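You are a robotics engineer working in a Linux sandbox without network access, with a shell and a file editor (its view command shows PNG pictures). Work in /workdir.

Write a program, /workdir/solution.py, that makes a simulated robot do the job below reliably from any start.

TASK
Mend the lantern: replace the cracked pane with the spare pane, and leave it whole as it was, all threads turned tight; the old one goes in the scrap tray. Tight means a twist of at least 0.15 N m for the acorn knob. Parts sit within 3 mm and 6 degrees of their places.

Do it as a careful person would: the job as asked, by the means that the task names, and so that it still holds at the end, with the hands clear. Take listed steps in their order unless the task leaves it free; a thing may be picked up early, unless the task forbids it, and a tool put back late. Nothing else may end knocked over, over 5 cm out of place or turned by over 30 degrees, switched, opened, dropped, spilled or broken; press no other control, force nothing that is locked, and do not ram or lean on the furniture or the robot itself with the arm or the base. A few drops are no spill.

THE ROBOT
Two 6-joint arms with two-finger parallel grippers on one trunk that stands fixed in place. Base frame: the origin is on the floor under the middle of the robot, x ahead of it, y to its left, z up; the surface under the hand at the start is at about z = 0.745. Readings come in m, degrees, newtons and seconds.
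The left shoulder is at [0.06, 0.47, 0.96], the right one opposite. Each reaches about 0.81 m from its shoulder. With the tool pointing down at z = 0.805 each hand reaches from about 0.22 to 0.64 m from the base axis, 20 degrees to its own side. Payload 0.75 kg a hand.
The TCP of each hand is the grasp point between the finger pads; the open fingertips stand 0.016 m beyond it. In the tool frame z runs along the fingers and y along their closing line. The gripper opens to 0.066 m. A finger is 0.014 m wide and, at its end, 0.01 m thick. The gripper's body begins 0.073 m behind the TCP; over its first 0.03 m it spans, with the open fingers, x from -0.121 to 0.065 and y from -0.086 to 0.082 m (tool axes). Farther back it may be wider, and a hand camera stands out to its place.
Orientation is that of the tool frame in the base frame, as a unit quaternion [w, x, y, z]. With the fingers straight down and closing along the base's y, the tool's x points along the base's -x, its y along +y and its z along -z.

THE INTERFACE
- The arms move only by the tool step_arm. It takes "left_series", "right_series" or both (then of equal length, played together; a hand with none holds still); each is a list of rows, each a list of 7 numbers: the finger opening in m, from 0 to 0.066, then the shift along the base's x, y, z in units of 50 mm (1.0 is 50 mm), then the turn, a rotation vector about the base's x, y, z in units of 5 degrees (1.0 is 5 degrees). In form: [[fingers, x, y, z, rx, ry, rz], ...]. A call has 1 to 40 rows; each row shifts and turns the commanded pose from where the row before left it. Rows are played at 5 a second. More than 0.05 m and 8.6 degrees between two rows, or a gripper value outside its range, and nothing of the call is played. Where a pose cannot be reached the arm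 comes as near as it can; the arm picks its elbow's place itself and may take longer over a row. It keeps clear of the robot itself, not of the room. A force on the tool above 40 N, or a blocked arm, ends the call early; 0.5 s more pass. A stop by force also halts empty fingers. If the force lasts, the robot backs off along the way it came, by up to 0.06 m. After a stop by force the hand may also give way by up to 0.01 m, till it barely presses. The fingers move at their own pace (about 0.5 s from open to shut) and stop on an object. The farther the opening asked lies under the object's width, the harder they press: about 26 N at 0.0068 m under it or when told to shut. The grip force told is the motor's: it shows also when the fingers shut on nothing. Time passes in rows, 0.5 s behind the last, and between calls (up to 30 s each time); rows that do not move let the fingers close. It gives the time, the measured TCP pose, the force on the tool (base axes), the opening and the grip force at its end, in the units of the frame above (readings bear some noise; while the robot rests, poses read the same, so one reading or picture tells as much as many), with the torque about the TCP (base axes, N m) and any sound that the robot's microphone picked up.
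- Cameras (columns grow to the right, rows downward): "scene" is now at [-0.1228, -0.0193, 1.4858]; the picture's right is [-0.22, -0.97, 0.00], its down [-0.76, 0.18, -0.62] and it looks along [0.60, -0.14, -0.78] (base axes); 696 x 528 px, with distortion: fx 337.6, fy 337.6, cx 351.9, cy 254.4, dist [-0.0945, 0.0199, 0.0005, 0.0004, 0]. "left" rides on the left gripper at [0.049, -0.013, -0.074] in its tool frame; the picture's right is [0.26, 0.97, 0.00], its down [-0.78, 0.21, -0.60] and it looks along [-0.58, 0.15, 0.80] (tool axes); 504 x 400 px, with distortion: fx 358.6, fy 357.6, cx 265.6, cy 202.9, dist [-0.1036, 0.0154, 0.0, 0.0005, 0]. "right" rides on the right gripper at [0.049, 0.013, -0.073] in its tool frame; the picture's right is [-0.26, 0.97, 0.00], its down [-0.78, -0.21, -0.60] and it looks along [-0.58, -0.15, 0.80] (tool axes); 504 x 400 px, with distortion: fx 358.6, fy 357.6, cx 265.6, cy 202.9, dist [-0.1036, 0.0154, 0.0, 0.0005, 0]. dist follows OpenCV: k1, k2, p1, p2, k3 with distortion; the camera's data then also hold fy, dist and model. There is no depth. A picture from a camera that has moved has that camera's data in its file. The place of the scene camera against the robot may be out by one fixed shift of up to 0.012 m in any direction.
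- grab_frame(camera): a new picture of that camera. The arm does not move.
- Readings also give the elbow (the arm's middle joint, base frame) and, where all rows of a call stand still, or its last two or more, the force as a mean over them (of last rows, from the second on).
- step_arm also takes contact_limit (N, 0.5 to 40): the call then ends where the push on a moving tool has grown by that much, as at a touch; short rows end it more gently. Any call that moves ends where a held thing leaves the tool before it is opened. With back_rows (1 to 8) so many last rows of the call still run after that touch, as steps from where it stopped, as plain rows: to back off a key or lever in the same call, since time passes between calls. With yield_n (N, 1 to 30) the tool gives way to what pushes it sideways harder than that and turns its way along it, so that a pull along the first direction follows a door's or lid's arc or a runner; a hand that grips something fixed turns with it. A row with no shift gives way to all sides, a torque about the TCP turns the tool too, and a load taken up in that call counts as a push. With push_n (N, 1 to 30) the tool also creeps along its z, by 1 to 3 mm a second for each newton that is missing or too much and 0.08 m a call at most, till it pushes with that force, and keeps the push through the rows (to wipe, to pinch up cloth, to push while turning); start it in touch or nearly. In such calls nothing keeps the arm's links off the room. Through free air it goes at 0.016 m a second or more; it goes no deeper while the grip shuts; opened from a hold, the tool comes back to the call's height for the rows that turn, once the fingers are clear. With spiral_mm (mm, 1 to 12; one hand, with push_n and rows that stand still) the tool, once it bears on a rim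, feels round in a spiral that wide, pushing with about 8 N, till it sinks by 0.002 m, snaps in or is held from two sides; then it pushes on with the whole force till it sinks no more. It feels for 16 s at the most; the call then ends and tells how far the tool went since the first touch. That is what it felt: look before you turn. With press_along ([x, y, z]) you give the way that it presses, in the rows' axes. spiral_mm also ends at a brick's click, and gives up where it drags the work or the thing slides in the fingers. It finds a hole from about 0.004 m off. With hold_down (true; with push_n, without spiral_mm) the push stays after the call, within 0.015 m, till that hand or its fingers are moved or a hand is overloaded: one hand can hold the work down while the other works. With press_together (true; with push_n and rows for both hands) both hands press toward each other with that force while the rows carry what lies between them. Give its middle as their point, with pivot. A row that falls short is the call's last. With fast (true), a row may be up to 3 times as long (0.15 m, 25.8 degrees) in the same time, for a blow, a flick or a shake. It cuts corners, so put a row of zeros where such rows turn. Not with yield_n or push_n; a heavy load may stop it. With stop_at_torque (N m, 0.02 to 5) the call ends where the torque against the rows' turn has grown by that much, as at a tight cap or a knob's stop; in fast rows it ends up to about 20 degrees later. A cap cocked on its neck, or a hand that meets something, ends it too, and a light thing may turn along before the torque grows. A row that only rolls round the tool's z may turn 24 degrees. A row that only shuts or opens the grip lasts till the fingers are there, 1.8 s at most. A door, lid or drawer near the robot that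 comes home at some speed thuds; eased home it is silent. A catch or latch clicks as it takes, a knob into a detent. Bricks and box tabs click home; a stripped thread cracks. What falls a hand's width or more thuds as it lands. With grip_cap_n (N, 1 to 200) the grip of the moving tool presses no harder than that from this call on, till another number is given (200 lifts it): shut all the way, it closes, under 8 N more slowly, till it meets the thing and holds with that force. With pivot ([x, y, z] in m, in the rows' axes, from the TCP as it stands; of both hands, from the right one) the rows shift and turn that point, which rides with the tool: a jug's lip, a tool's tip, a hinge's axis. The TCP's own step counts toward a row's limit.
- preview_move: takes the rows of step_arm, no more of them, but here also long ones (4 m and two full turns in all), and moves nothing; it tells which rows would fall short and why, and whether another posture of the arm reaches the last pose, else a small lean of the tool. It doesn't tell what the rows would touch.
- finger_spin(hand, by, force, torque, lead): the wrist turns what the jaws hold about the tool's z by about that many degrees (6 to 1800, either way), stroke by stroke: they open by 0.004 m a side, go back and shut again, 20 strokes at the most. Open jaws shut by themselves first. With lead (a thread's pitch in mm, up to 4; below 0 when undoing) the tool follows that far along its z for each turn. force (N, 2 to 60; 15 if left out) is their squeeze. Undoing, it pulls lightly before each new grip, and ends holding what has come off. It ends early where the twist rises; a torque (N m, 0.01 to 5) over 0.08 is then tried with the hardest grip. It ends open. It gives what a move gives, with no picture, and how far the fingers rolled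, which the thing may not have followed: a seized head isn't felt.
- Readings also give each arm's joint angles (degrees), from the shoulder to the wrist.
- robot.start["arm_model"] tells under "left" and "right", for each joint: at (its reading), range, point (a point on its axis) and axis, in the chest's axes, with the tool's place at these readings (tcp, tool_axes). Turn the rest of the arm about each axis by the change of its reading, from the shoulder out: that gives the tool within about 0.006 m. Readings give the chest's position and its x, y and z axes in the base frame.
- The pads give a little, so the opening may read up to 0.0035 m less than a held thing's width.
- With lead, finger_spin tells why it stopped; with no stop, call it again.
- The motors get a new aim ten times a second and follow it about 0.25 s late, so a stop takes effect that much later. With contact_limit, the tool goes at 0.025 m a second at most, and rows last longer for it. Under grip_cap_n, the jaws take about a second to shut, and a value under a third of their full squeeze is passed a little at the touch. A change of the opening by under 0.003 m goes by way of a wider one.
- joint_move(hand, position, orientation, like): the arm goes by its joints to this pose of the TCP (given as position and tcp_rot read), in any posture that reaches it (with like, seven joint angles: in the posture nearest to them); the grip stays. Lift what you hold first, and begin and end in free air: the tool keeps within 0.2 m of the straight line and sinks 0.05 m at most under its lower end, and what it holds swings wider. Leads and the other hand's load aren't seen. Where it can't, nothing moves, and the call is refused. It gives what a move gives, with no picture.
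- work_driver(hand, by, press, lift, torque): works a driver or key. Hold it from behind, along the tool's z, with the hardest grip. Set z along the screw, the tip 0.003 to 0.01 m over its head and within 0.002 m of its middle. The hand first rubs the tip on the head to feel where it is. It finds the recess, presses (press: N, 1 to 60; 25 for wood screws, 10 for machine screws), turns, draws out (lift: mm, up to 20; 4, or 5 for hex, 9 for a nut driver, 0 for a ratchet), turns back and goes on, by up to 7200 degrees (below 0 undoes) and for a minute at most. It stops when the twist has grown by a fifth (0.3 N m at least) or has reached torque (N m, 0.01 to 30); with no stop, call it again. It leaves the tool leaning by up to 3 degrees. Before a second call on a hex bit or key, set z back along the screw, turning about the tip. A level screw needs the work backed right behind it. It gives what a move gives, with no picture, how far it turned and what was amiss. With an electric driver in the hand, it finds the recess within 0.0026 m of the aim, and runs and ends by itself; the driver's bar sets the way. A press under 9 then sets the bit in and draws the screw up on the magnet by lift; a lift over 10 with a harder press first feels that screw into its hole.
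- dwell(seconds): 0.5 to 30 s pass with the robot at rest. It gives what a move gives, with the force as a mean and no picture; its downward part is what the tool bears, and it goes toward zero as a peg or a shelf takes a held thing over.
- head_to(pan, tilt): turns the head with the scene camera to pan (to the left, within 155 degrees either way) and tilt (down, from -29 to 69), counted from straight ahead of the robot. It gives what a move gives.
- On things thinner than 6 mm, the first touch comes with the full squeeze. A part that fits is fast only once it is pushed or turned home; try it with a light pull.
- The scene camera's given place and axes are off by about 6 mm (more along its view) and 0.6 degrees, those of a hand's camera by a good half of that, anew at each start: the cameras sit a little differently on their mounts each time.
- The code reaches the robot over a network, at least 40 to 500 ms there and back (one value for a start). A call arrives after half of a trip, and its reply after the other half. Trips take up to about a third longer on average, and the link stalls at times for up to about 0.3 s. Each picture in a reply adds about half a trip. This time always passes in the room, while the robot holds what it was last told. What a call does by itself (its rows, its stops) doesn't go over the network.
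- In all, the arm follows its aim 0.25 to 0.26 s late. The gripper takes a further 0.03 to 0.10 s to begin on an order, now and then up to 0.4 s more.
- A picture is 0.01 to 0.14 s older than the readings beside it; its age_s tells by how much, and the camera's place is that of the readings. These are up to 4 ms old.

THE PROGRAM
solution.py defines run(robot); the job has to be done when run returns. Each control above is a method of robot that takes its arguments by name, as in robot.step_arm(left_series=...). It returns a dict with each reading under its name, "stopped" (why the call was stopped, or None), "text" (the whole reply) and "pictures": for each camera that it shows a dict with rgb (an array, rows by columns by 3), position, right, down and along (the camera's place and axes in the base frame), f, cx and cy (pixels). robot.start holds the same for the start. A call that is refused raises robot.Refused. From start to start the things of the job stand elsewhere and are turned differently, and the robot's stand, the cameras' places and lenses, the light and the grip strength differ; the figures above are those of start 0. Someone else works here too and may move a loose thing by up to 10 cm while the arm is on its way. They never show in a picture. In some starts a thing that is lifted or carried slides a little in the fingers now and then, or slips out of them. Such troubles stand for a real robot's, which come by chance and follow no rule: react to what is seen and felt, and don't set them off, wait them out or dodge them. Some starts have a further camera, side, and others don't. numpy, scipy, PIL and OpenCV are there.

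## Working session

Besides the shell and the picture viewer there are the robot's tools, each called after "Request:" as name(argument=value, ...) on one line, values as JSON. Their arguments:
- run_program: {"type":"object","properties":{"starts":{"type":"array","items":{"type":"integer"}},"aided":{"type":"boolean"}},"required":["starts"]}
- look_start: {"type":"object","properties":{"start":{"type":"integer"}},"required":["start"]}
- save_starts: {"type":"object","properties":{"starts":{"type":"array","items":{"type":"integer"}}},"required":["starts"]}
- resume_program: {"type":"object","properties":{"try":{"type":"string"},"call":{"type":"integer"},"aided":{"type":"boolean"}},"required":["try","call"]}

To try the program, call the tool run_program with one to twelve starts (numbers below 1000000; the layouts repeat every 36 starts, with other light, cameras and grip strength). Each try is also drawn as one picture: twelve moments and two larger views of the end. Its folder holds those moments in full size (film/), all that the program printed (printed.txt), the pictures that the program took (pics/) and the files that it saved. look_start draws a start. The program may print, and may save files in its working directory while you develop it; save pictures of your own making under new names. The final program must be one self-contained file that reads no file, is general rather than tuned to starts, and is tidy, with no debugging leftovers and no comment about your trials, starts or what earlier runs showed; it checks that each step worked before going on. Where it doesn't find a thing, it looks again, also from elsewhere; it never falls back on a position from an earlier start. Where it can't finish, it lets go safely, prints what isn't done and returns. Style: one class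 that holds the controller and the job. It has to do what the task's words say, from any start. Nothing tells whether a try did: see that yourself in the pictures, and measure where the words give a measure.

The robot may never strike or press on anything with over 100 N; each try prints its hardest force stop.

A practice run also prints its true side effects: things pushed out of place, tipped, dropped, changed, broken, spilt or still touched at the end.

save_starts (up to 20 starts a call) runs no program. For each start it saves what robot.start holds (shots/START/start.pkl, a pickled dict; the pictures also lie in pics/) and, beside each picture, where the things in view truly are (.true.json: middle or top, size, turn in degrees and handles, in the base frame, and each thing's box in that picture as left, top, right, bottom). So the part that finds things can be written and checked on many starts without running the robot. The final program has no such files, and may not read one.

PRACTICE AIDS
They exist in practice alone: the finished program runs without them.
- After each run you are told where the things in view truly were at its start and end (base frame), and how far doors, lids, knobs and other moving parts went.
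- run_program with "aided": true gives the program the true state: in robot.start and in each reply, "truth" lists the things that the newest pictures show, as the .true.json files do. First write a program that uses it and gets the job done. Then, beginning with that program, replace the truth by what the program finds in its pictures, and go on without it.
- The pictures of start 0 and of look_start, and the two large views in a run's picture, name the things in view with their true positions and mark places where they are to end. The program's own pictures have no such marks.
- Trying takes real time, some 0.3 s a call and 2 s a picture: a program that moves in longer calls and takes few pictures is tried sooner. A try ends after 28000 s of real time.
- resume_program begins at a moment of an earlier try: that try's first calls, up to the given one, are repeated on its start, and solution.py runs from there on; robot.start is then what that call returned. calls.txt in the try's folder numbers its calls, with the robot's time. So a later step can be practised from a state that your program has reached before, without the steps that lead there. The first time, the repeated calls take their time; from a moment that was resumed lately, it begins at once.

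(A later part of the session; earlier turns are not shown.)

```bash
cd /workdir; cat dev/top.py
```

```text
import itertools
from types import SimpleNamespace

import cv2
import numpy as np
from scipy.ndimage import gaussian_filter1d
from scipy.optimize import least_squares
from scipy.spatial import ConvexHull
from scipy.spatial.transform import Rotation

HANDS = ("left", "right")
OPEN = 0.066
BOARD_Z = 0.754
TABLE_Z = 0.745
TRUNK_X = 0.12
CLEAR_Z = {None: 0.99, "knob": 0.972, "lantern": 0.96, "roof": 1.015, "pane": 1.03}
UP = np.array([0.0, 0.0, 1.0])
MM_DEG = np.r_[[0.001] * 3, [np.pi / 180] * 3]
JOINTS = [0, 1, 3, 4, 5, 6]
LIMIT_MARGINS = np.radians([[3, -3], [3, -3], [3, -3], [3, -3], [114, -3], [3, -3]])
WRIST = 0.2
FULL_STRETCH = 0.598
EASY_STRETCH = 0.587
SLACK = np.radians([0.15, 0.7, 0.25, 0.2, 0.2, 0.2])
SAG = np.array([0, 0.041, 0.023, 0.05, 0.025, 0])
STIFFNESS = np.array([43, 265, 227, 10.4, 37, 10.4])
BETWEEN_FINGERS, PAST_PANE = (0, -0.15, 1), (-0.4, -0.33, 1)
HAND_BALLS = np.array([[0, -0.06, -0.095, 0.028], [0, 0.06, -0.095, 0.028], [0, 0, -0.1, 0.035], [0, 0, -0.16, 0.04], [-0.05, 0, -0.11, 0.025],
                       [-0.095, 0, -0.12, 0.03], [0.049, 0, -0.085, 0.02], [0, -0.035, -0.045, 0.022], [0, 0.035, -0.045, 0.022]])

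DOT_RADII = np.array([27.13, 31.98, 35.19, 38.23, 40.86, 43.35, 45.82, 47.99, 50.28, 52.44, 54.45, 56.61, 58.50, 60.40, 62.42, 64.21, 66.11]) / 1000
DOT_HEIGHTS = np.array([142.45, 141.67, 140.88, 140.19, 139.55, 138.69, 138.05, 137.21, 136.35, 135.60, 134.55, 133.68, 132.66, 131.46, 130.43, 129.03, 127.70]) / 1000
DOT_ANGLES = 2.4 * np.arange(len(DOT_RADII))
DOTS = np.c_[DOT_RADII * np.cos(DOT_ANGLES), DOT_RADII * np.sin(DOT_ANGLES), DOT_HEIGHTS]


def unit(v):
    return np.asarray(v, float) / np.linalg.norm(v, axis=-1, keepdims=True)


def rot(vector):
    return cv2.Rodrigues(np.array(vector, float))[0]


def rotvec(matrix):
    return Rotation.from_matrix(matrix[:3, :3]).as_rotvec()


def pose(position=(0, 0, 0), axes=None):
    T = np.eye(4)
    T[:3, 3] = position
    if axes is not None:
        T[:3, :3] = axes
    return T


def shift(x=0.0, y=0.0, z=0.0):
    return pose((x, y, z))


def turn(x=0.0, y=0.0, z=0.0):
    return pose(axes=rot(np.radians([x, y, z])))


def inv(T):
    return pose(-T[:3, :3].T @ T[:3, 3], T[:3, :3].T)


def apply(T, points):
    return np.asarray(points, float) @ T[:3, :3].T + T[:3, 3]


def gap(target, T):
    return np.r_[target[:3, 3] - T[:3, 3], rotvec(target[:3, :3] @ T[:3, :3].T)]


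def nudge(T, step):
    return pose(T[:3, 3] + step[:3], rot(step[3:]) @ T[:3, :3])


def heading(v):
    return np.degrees(np.arctan2(v[1], v[0]))


def wrap(degrees):
    return (degrees + 180) % 360 - 180


def square(matrix):
    u, _, vt = np.linalg.svd(np.array(matrix, float))
    return u @ vt


def tool_pose(position, azimuth, lean=0.0, roll=0.0):
    return pose(position) @ turn(z=azimuth) @ turn(x=180) @ turn(y=-lean) @ turn(x=roll)


def forward(arm, q):
    T, axes, points = np.eye(4), [], []
    for axis, point, angle in zip(arm.axes, arm.points, q - arm.at):
        axes.append(T[:3, :3] @ axis)
        points.append(apply(T, point))
        R = rot(axis * angle)
        T = T @ pose(point - R @ point, R)
    T = T @ arm.tool
    return T, np.r_[np.cross(axes, T[:3, 3] - np.array(points)).T, np.transpose(axes)]


def inverse(arm, target, q):
    q = np.array(q, float)
    for _ in range(50):
        T, jacobian = forward(arm, q)
        error = gap(target, T)
        if np.linalg.norm(error) < 1e-6:
            break
        step = np.linalg.solve(jacobian.T @ jacobian + 1e-6 * np.eye(6), jacobian.T @ error)
        q += step * min(1, 0.25 / max(abs(step).max(), 1e-9))
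    return q


def project(view, points):
    p = np.atleast_2d(points)
    depth = np.maximum(p[:, 2], 1e-3)
    x, y = p[:, 0] / depth, p[:, 1] / depth
    k1, k2, p1, p2, k3 = view.dist
    r = x * x + y * y
    c = np.minimum(r, 2.0)
    f = 1 + k1 * c + k2 * c * c + k3 * c ** 3
    return np.c_[x * f + 2 * p1 * x * y + p2 * (r + 2 * x * x), y * f + p1 * (r + 2 * y * y) + 2 * p2 * x * y] * view.focal + view.centre


def rays(view, pixels):
    pixels = np.atleast_2d(pixels)
    ray = np.c_[(pixels - view.centre) / view.focal, np.ones(len(pixels))]
    for _ in range(10):
        ray[:, :2] += (pixels - project(view, ray)) / view.focal
    return ray


def sample(image, xy):
    return cv2.remap(image.astype(np.float32, copy=False), np.clip(xy, -1e4, 1e4).astype(np.float32), None, cv2.INTER_LINEAR, borderMode=cv2.BORDER_REPLICATE)


def outline(view, T, points, tangents):
    pixels = project(view, apply(T, points))
    along = unit(project(view, apply(T, points + 1e-4 * tangents)) - pixels + 1e-12)
    return pixels, np.c_[along[:, 1], -along[:, 0]]


def find_edges(image, pixels, normals, reach):
    steps = np.arange(-reach - 2, reach + 2.01, 0.25)
    profile = sample(image, pixels[:, None] + normals[:, None] * steps[None, :, None])
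    rise, steps = profile[:, 8:] - profile[:, :-8], steps[4:-4]
    peak = rise.argmax(1)
    weight = np.clip(rise - 0.5 * rise.max(1, keepdims=True), 1e-9, None) * (abs(np.arange(len(steps)) - peak[:, None]) <= 5)
    return pixels + normals * (weight @ steps / weight.sum(1))[:, None], rise.max(1)


def red_mask(rgb, ratio=1.7):
    r, g, b = (cv2.GaussianBlur(rgb, (0, 0), 0.8).astype(float) + 3).transpose(2, 0, 1)
    return (r > ratio * g) & (r > (ratio - 0.1) * b) & (r > 45) & (g < (0.5 + 0.5 * ratio) * b + 4)


def white_dots(rgb):
    found = []
    for ratio in (1.7, 1.45, 1.28):
        count, labels, stats, _ = cv2.connectedComponentsWithStats((~red_mask(rgb, ratio)).astype(np.uint8), connectivity=4)
        for i in range(1, count):
            x, y, w, h, area = stats[i]
            if not 6 <= area <= 2500 or area < 0.4 * w * h or x == 0 or y == 0 or x + w == rgb.shape[1] or y + h == rgb.shape[0]:
                continue
            x0, y0 = max(x - 4, 0), max(y - 4, 0)
            window = np.s_[y0:y + h + 4, x0:x + w + 4]
            spot, patch = (labels[window] == i), rgb[window].astype(float)
            wide = cv2.dilate(spot.astype(np.uint8), np.ones((3, 3))) > 0
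            ring = (cv2.dilate(spot.astype(np.uint8), np.ones((7, 7))) > 0) & ~wide
            high, low = np.percentile(patch[spot, 1], 80), np.median(patch[ring, 1])
            cut_off = np.percentile(patch[ring, 0], 12) < 0.6 * np.percentile(patch[ring, 0], 65)
            if cut_off or high < 1.5 * low + 1 or np.median(patch[spot, 2]) < 0.6 * np.median(patch[spot, 0]):
                continue
            weight = np.clip((patch[wide, 1] - low) / (high - low) * 2 - 0.6, 0, 1)
            rows, columns = np.nonzero(wide)
            dot = [x0 + weight @ columns / weight.sum(), y0 + weight @ rows / weight.sum(), weight.sum()]
            if all(np.hypot(dot[0] - other[0], dot[1] - other[1]) > 0.7 * max(w, h) for other in found):
                found.append(dot)
    return np.array(found).reshape(-1, 3)


def fit_dots(seen, T, tolerance):
    def pairs(T, limit):
        c = apply(T, DOTS)
        distance = np.linalg.norm((c[:, :2] / c[:, 2:])[:, None] - seen[None], axis=2)
        mine = np.nonzero((distance.min(1) < limit) & (distance.argmin(0)[distance.argmin(1)] == np.arange(len(DOTS))))[0]
        return mine, distance.argmin(1)[mine], distance.min(1)[mine]

    for limit in (4, 2, 1, 1):
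        mine, theirs, _ = pairs(T, limit * tolerance)
        if len(mine) < 5:
            return 0.0, T
        _, r, t = cv2.solvePnP(DOTS[mine], seen[theirs], np.eye(3), None, rotvec(T).reshape(3, 1), T[:3, 3:].copy(), True)
        T = pose(t.ravel(), rot(r.ravel()))
    return (1 - pairs(T, tolerance)[2] / tolerance).sum(), T


def find_roof(view, plausible):
    spots = white_dots(view.rgb)
    if len(spots) < 5:
        return None
    seen = rays(view, spots[:, :2])[:, :2].copy()
    tolerance = 1.0 / view.focal[0]
    apart = np.linalg.norm(DOTS[:, None] - DOTS[None], axis=2)
    triples = [[a, b, c] for a, b, c in itertools.permutations(range(len(DOTS)), 3)
               if max(apart[a, b], apart[a, c]) < 0.045 and np.cross(DOTS[b] - DOTS[a], DOTS[c] - DOTS[a])[2] > 0]
    best = (4.4, None)
    for a in np.argsort(-spots[:, 2])[:6]:
        nearest = np.argsort(np.linalg.norm(seen - seen[a], axis=1))[1:4]
        b, c = min(itertools.permutations(nearest, 2), key=lambda pair: np.linalg.det(seen[list(pair)] - seen[a]))
        for triple in triples:
            _, rs, ts = cv2.solveP3P(DOTS[triple], seen[[a, b, c]], np.eye(3), None, cv2.SOLVEPNP_AP3P)
            for r, t in zip(rs, ts):
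                if np.isfinite(r).all() and np.isfinite(t).all():
                    T = pose(t.ravel(), rot(r.ravel()))
                    if plausible(view.pose @ T):
                        best = max(best, fit_dots(seen, T, tolerance), key=lambda fit: fit[0])
        if best[0] > max(6, 0.8 * min(len(spots), len(DOTS))):
            break
    if best[1] is None or not plausible(view.pose @ best[1]):
        return None
    return best[1]


def track_roof(view, guess, tilt=0.02):
    spots = white_dots(view.rgb)
    centre = apply(inv(view.pose) @ guess, [0, 0, 0.125])
    on_roof = np.linalg.norm(np.cross(unit(rays(view, spots[:, :2])), centre), axis=1) < 0.08
    spots = spots[on_roof & (spots[:, 2] > (0.002 * view.focal[0] / np.linalg.norm(centre)) ** 2), :2]
    if len(spots) < 3:
        return None
    spread = np.array([0.005, 0.005, 0.01, tilt, tilt, 0.3])
    middle = shift(z=0.135)

    def placed(step):
        return nudge(guess @ middle, step) @ inv(middle)

    def misfit(step):
        offsets = spots[:, None] - project(view, apply(inv(view.pose) @ placed(step), DOTS))[None]
        nearest = np.linalg.norm(offsets, axis=2).argmin(1)
        return np.r_[offsets[np.arange(len(spots)), nearest].ravel() / 0.7, step / spread]

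    fits = [least_squares(misfit, np.zeros(6), x_scale=spread, loss="cauchy", f_scale=3, max_nfev=15)]
    for rise, yaw in itertools.product((0, -0.012, 0.012), (0, -0.25, 0.25)):
        rough = least_squares(misfit, np.array([0, 0, rise, 0, 0, yaw]), x_scale=spread, loss="cauchy", f_scale=15, max_nfev=15)
        fits.append(least_squares(misfit, rough.x, x_scale=spread, loss="cauchy", f_scale=2, max_nfev=15))
    fit = min(fits, key=lambda fit: fit.cost)
    good = np.linalg.norm(fit.fun[:-6].reshape(-1, 2), axis=1) < 2.5
    return placed(fit.x) if good.sum() >= max(3, 0.5 * len(spots) + 0.9) and abs(fit.x / spread).max() < 6 else None


def solid(points, colour, weight=1.0):
    points = np.array(points, float) / 1000
    return SimpleNamespace(points=points, planes=np.unique(ConvexHull(points).equations.round(7), axis=0), colour=np.array(colour), weight=weight)


def block(x, y, z, colour, weight=1.0):
    return solid(list(itertools.product(x, y, z)), colour, weight)


def lathe(profile, colour, weight=1.0):
    angles = np.radians(np.arange(0, 360, 10))
    return solid([(r * np.cos(a), r * np.sin(a), z) for r, z in profile for a in angles], colour, weight)


PURPLE, YELLOW, BLUE, GREEN, RED = (0.5, 0.85, 0.35), (0.15, -1.3, 0.6), (-0.7, 0.5, 0.45), (-0.8, -0.5, 0.45), (1.0, -0.1, 0.3)
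MOSS, BARK, BRASS, SLATE, WOOD = (-0.1, -0.35, 0.2), (0.13, -0.1, 0.17), (0.35, -1.2, 0.6), (0.0, 0.0, 0.13), (0.15, -0.3, 0.14)
FRAME = [block(x, y, (14, 108), BARK) for x in ((-45.5, -32.3), (32.3, 45.5)) for y in ((-45.5, -32.3), (32.3, 45.5))]
FRAME += [block((37.3, 40.3), (-35, 35), (14, 106), YELLOW, 0.2), block((-40.3, -37.3), (-35, 35), (14, 106), BLUE, 0.2), block((-35, 35), (37.3, 40.3), (14, 106), GREEN, 0.2)]
FRAME += [lathe([(68, 0), (68, 14)], MOSS, 0.5), lathe([(3.5, 75), (3.5, 157), (2, 169)], BRASS, 0.3)]
PANE = [block((-35, 35), (-1.5, 1.5), (-46, 46), PURPLE)]
RACKED_PANE = [block((-35, 35), (-1.5, 1.5), (-32, 46), PURPLE)]
GLAZED_FRAME = FRAME + [block((-35, 35), (-40.4, -37.4), (14, 106), PURPLE, 0.2)]
SLOT = shift(0, -0.0389, 0.06)
MOUTH = shift(0, -0.0389, 0.108)
ROOF_MIDDLE = (0, 0, 0.135)
ROOF_RIM = 0.108
KNOB_SEAT = 0.158
KNOB_WAIST = 0.0225
TIGHT = 0.15
WIDTHS = {"knob": (0.0205, 0.0275), "lantern": (0.0205, 0.0275), "roof": (0.0255, 0.0325), "pane": (0.0008, 0.006)}
KNOB = [lathe([(11.5, 0), (13, 4), (12.5, 14), (11.5, 22), (8, 28), (2, 33)], BRASS)]
ROOF = [lathe([(75, 108), (72, 120), (58, 131), (30, 140), (15, 158)], RED)]
LANTERN = [lathe([(72, 0), (78, 120), (20, 195)], RED)]
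KNOB_MIDDLE = (0, 0, 0.014)
KNOB_LEANS = (-32, 48)
KNOB_POSTURES = [np.eye(4)] + [shift(z=0.0127) @ turn(z=yaw) @ turn(y=92) @ shift(z=-0.014) for yaw in range(0, 360, 15)]
WHITE = np.array([1.06, 1.0, 0.895])
TRAY_HALF = np.array([0.075, 0.0625])
TRAY = [block((-75, 75), (-62.5, 62.5), (0, 18), SLATE)]


def likeness(rgb, colour):
    light = np.log(np.asarray(rgb, np.float32) + 10)
    return np.exp(-0.5 * ((light[..., 0] - light[..., 1] - colour[0]) ** 2 + (light[..., 2] - light[..., 1] - colour[1]) ** 2) / colour[2] ** 2)


def hidden(eye, points, body):
    height = body.planes[:, :3] @ eye + body.planes[:, 3]
    rate = (points - eye) @ body.planes[:, :3].T
    crossing = -height / np.where(abs(rate) < 1e-12, 1e-12, rate)
    enter, leave = np.where(rate < 0, crossing, 0).max(1), np.where(rate >= 0, crossing, 1).min(1)
    return (np.minimum(leave, 1) - enter) * np.linalg.norm(points - eye, axis=1) > 0.0005


def silhouette(view, solids, T, blockers=()):
    seen = inv(view.pose) @ T
    found = []
    for body in solids:
        corners = apply(seen, body.points)
        flat = (corners[:, :2] / np.maximum(corners[:, 2:], 0.005)).astype(np.float32)
        loop = body.points[cv2.convexHull(flat, returnPoints=False).ravel()]
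        sides = np.roll(loop, -1, 0) - loop
        ends = np.cumsum(np.linalg.norm(sides, axis=1))
        marks = np.arange(0.001, ends[-1], min(0.003, ends[-1] / 70))
        side = np.searchsorted(ends, marks)
        points = loop[side] + sides[side] - unit(sides[side]) * (ends[side] - marks)[:, None]
        found.append(np.c_[points, unit(sides[side]), np.tile([*body.colour, body.weight], (len(marks), 1))])
    found = np.vstack(found)
    local = apply(seen, found[:, :3])
    pixels = project(view, local)
    keep = (local[:, 2] > 0.5 * np.linalg.norm(local, axis=1)) & (pixels > 4).all(1) & (pixels < np.array(view.rgb.shape[1::-1]) - 5).all(1)
    for bodies, placed in ((solids, T), *blockers):
        for body in bodies:
            keep &= ~hidden(apply(inv(placed), view.pose[:3, 3]), apply(inv(placed) @ T, found[:, :3]), body)
    return found[keep]


def scan_edges(view, solids, T, reach, blockers):
    found = silhouette(view, solids, T, blockers)
    if not len(found):
        return np.zeros((0, 6)), *np.zeros((2, 0, 4 * reach + 1)), np.zeros(0)
    seen = inv(view.pose) @ T
    pixels, normals = outline(view, seen, found[:, :3], found[:, 3:6])
    moved = [project(view, apply(seen @ nudge(np.eye(4), step), found[:, :3])) for step in 1e-5 * np.eye(6)]
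    slopes = np.einsum("knj,nj->nk", np.array(moved) - pixels, normals) / 1e-5
    line = pixels[:, None] + normals[:, None] * np.arange(-reach - 2.5, reach + 2.6, 0.5)[None, :, None]
    colours = sum(sample(view.rgb, line + side * normals[:, None, ::-1] * [1, -1]) for side in (-1, 0, 1)) / 3
    rise = np.linalg.norm(colours[:, 7:-3] - colours[:, 3:-7], axis=2)
    contrast = rise / (np.linalg.norm(colours[:, 5:-5], axis=2) + 50)
    like = likeness(colours, found[:, 6:9].T[..., None])
    return slopes, rise, contrast / (contrast + 0.12) * np.sqrt(like[:, :-10]) * np.clip(0.3 + like[:, :-10] - like[:, 10:], 0, 1), found[:, 9]


def fit_solids(views, solids, guess, spread, blockers=(), search=True):
    spread = np.array(spread) * MM_DEG
    dice = np.random.default_rng(0)
    total = np.zeros(6)

    def scan(reach):
        T = guess @ nudge(np.eye(4), total)
        return [np.concatenate(part) for part in zip(*(scan_edges(view, solids, T, reach, blockers) for view in views))]

    for share in (1.0, 0.3) if search else ():
        slopes, _, merit, _ = scan(40)
        if len(slopes) < 10:
            return guess, 0.0
        best = np.zeros(6)
        for scale in share * np.array([1.2, 0.6, 0.3, 0.15]):
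            smooth = gaussian_filter1d(merit, max(0.4 * scale * np.median(np.linalg.norm(slopes * spread, axis=1)), 0.7), axis=1)
            tries = best + scale * spread * np.r_[np.zeros((1, 6)), dice.normal(size=(1200, 6))]
            index = np.clip(np.rint(2 * slopes @ tries.T).astype(int) + 80, 0, 160)
            best = tries[(np.take_along_axis(smooth, index, 1).mean(0) - 0.002 * (((total + tries) / spread) ** 2).sum(1)).argmax()]
        total = total + best
    for reach in (4, 3, 3):
        slopes, rise, merit, weights = scan(reach)
        if len(slopes) < 10:
            return guess, 0.0
        steps = np.arange(-reach, reach + 0.1, 0.5)
        peak = (merit * rise * np.exp(-0.5 * (steps / reach) ** 2)).argmax(1)
        near = abs(steps - steps[peak][:, None]) <= 1.5
        mass = np.clip(rise - 0.6 * (rise * near).max(1, keepdims=True), 1e-9, None) * near
        offsets, merit = mass @ steps / mass.sum(1), (merit * near).max(1)
        step = np.zeros(6)
        for softness in (2, 1, 0.7, 0.5, 0.5):
            trust = weights * np.clip(3 * merit - 0.3, 0, 1) / (1 + ((slopes @ step - offsets) / softness) ** 2)
            step = np.linalg.solve(slopes.T * trust @ slopes + np.diag(spread ** -2), slopes.T * trust @ offsets - total / spread ** 2)
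        total = total + step
    return guess @ nudge(np.eye(4), total), np.mean((abs(slopes @ step - offsets) < 1.3) & (merit > 0.2))


def search_solids(views, solids, places, match=None):
    angles = np.radians(np.arange(0, 360, 15))
    scores = np.zeros(len(places))
    for body, view in itertools.product(solids, views):
        extent, centre = np.ptp(body.points, axis=0), body.points.mean(0)
        spokes = np.insert(np.c_[np.cos(angles), np.sin(angles)], extent.argmin(), 0, axis=1) * extent
        spokes /= (spokes @ body.planes[:, :3].T / -(body.planes[:, :3] @ centre + body.planes[:, 3])).max(1, keepdims=True)
        probes = centre + np.vstack([0.4 * spokes, 0.8 * spokes, 1.3 * spokes])
        image = np.pad(match(view.rgb) if match else likeness(view.rgb, body.colour), 1)
        seen = inv(view.pose) @ places
        pixels = project(view, apply(inv(view.pose), places[:, :3, :3] @ centre + places[:, :3, 3]))
        visible = np.nonzero((pixels > 0).all(1) & (pixels < view.rgb.shape[1::-1]).all(1))[0]
        for first in range(0, len(visible), 5000):
            part = visible[first:first + 5000]
            points = probes @ seen[part, :3, :3].transpose(0, 2, 1) + seen[part, None, :3, 3]
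            like = sample(image, project(view, points.reshape(-1, 3)).reshape(len(part), -1, 2) + 1)
            scores[part] += (like[:, :48].mean(1) - like[:, 48:].mean(1)) / len(views) / len(solids)
    return places[scores.argmax()], scores.max()


def grid(xs, ys, z, yaws):
    places = np.array([[turn(z=yaw) for yaw in yaws]] * (len(xs) * len(ys)))
    places[:, :, :3, 3] = np.array(list(itertools.product(xs, ys, [z])))[:, None]
    return places.reshape(-1, 4, 4)


def shade(rgb):
    grey = rgb.mean(2) + 1
    return grey / np.percentile(np.append(grey[likeness(rgb, WOOD) > 0.7], 150), 85)


def tray_likeness(rgb):
    return likeness(rgb, SLATE) * np.exp(-0.5 * (np.log(shade(rgb) / 0.46) / 0.35) ** 4)


def board_likeness(rgb):
    return likeness(rgb, WOOD) * (shade(rgb) > 0.68)


def brass_mask(rgb):
    light = np.log(cv2.GaussianBlur(rgb, (0, 0), 0.8).astype(np.float32) + 10)
    red, blue = light[..., 0] - light[..., 1], light[..., 2] - light[..., 1]
    return ((blue < -0.72) & (red > 0.12) & (red < 0.8)).astype(np.uint8)


def patches(mask):
    contours, _ = cv2.findContours(cv2.dilate(mask, np.ones((3, 3))), cv2.RETR_EXTERNAL, cv2.CHAIN_APPROX_SIMPLE)
    return [cv2.convexHull(contour.astype(np.float32)) for contour in contours if cv2.contourArea(contour) > 60]


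def shadow(view, body, T):
    return cv2.convexHull(project(view, apply(inv(view.pose) @ T, body.points)).astype(np.float32))


def overlap(a, b):
    common = cv2.intersectConvexConvex(a, b)[0]
    return common / (cv2.contourArea(a) + cv2.contourArea(b) - common)


def under(view, polygon, z):
    moments = cv2.moments(polygon)
    ray = view.pose[:3, :3] @ rays(view, np.array([moments["m10"], moments["m01"]]) / max(moments["m00"], 1e-9))[0]
    return view.pose[:3, 3] + ray * (z - view.pose[2, 3]) / min(ray[2], -1e-3)


def match_patches(seen, body, T):
    z = apply(T, body.points.mean(0))[2]
    T = shift(*under(*seen[0], z)[:2] - T[:2, 3]) @ T
    for _ in range(2):
        T = shift(*np.mean([under(view, polygon, z) - under(view, shadow(view, body, T), z) for view, polygon in seen], axis=0)) @ T
    return np.mean([overlap(polygon, shadow(view, body, T)) for view, polygon in seen]), T


def nominal_mount(hand):
    s = 1 if hand == "left" else -1
    axes = [[0.2558 * s, 0.9667, 0.0005 * s], [-0.7749, 0.2054 * s, -0.5977], [-0.5779, 0.1527 * s, 0.8017]]
    return pose((0.0487, -0.0128 * s, -0.0732), square(np.transpose(axes)))


FINGER_EDGES = [((14.6, 15.55, -15.8), (8.2, 2.19, 15.2), 0.0, 0.92, 14),
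                ((8.2, -0.1, 15.2), (-1.5, -0.1, 15.2), 0.25, 0.8, 6),
                ((-1.5, -0.1, 15.2), (-18.0, 4.54, -30.8), 0.06, 1.0, 16)]


def finger_outline(width, side):
    points, tangents = [], []
    for a, b, first, last, count in FINGER_EDGES:
        a, b = np.array(a) / 1000, np.array(b) / 1000
        points += [(a + t * (b - a) + [0, width / 2, 0]) * [1, side, 1] for t in np.linspace(first, last, count)]
        tangents += [unit(b - a) * [1, side, 1] * -side] * count
    return np.array(points), np.array(tangents)


def fit_mount(view, hand, width):
    bright = view.rgb.max(2).astype(np.float32)
    soft = np.log(cv2.GaussianBlur(bright, (0, 0), 0.6) + 25)
    mount = nominal_mount(hand)
    shifts = np.stack(np.meshgrid(np.arange(-44, 45), np.arange(-44, 45)), -1).reshape(-1, 1, 2)
    tips = np.array([[0.003, -width / 2, 0.01], [0.003, width / 2, 0.01]])
    wanted = project(view, apply(inv(mount), tips))
    for i, side in enumerate((-1, 1)):
        pixels, normals = outline(view, inv(mount), *finger_outline(width, side))
        outer, inner = (sample(soft, pixels + sign * 2.5 * normals + shifts) for sign in (1, -1))
        wanted[i] += shifts[(np.clip(outer - inner, -0.2, 0.5) - 0.2 * inner).mean(1).argmax(), 0]
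    step = np.r_[least_squares(lambda p: (project(view, apply(inv(shift(*p) @ mount), tips)) - wanted).ravel(), np.zeros(3), x_scale=1e-3).x, 0, 0, 0]
    points, tangents = (np.vstack(part) for part in zip(finger_outline(width, -1), finger_outline(width, 1)))
    for reach in (5, 3, 2):
        pixels, normals = outline(view, inv(nudge(mount, step)), points, tangents)
        edges, strength = find_edges(bright, pixels, normals, reach)

        def misfit(step):
            distance = ((project(view, apply(inv(nudge(mount, step)), points)) - edges) * normals).sum(1)
            return np.r_[distance[strength > 15], step[3:] * 60]

        fit = least_squares(misfit, step, loss="cauchy", f_scale=0.4, x_scale=1e-3)
        step = fit.x
    return nudge(mount, step), (abs(fit.fun[:-3]) < 0.6).sum() / len(points)


def upright(T, pivot, z=BOARD_Z):
    return pose((*apply(T, pivot)[:2], z)) @ turn(z=heading(T[:, 0]))


def level(T, pivot):
    return upright(T, pivot, apply(T, pivot)[2] - pivot[2])


def apart(a, b):
    return np.linalg.norm(a[..., :2, 3] - b[..., :2, 3], axis=-1)


def tilt(T):
    return np.degrees(np.arccos(min(T[2, 2], 1)))


def map_board(views, lantern, tray):
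    cells = grid(np.arange(0.15, 0.75, 0.005), np.arange(-0.45, 0.45, 0.005), BOARD_Z, [0])
    points, shape = cells[:, :3, 3], (len(np.unique(cells[:, 0, 3])), -1)
    wood = 0
    for view in views:
        local = apply(inv(view.pose), points)
        pixels = np.where(local[:, 2:] > 0.5 * np.linalg.norm(local, axis=1, keepdims=True), project(view, local), -9)
        wood = wood + (sample(np.pad(board_likeness(view.rgb), 1), pixels.reshape(*shape, 2) + 1) > 0.5)
    wood = cv2.morphologyEx((wood >= 2).astype(np.uint8), cv2.MORPH_OPEN, np.ones((3, 3)))
    _, labels, stats, _ = cv2.connectedComponentsWithStats(wood, connectivity=4)
    largest = (labels == 1 + stats[1:, cv2.CC_STAT_AREA].argmax()).astype(np.uint8)
    board = cv2.fillConvexPoly(np.zeros_like(wood), cv2.convexHull(cv2.findNonZero(largest)), 1)
    free = (board.ravel() > 0) & ((wood.ravel() > 0) | (apart(cells, lantern) < 0.13)) & (abs(apply(inv(tray), points)[:, :2]) > TRAY_HALF).any(1)
    free = cv2.morphologyEx(free.reshape(shape).astype(np.uint8), cv2.MORPH_CLOSE, np.ones((3, 3)))
    return cells, 0.005 * cv2.distanceTransform(free, cv2.DIST_L2, 5).ravel(), points[cv2.dilate(board, np.ones((13, 13))).ravel() == 0, :2][::7]


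def hand_gap(a, b):
    between = np.linalg.norm(apply(a, HAND_BALLS[:, :3])[:, None] - apply(b, HAND_BALLS[:, :3]), axis=2)
    return (between - HAND_BALLS[:, 3] - HAND_BALLS[:, 3:]).min()
```

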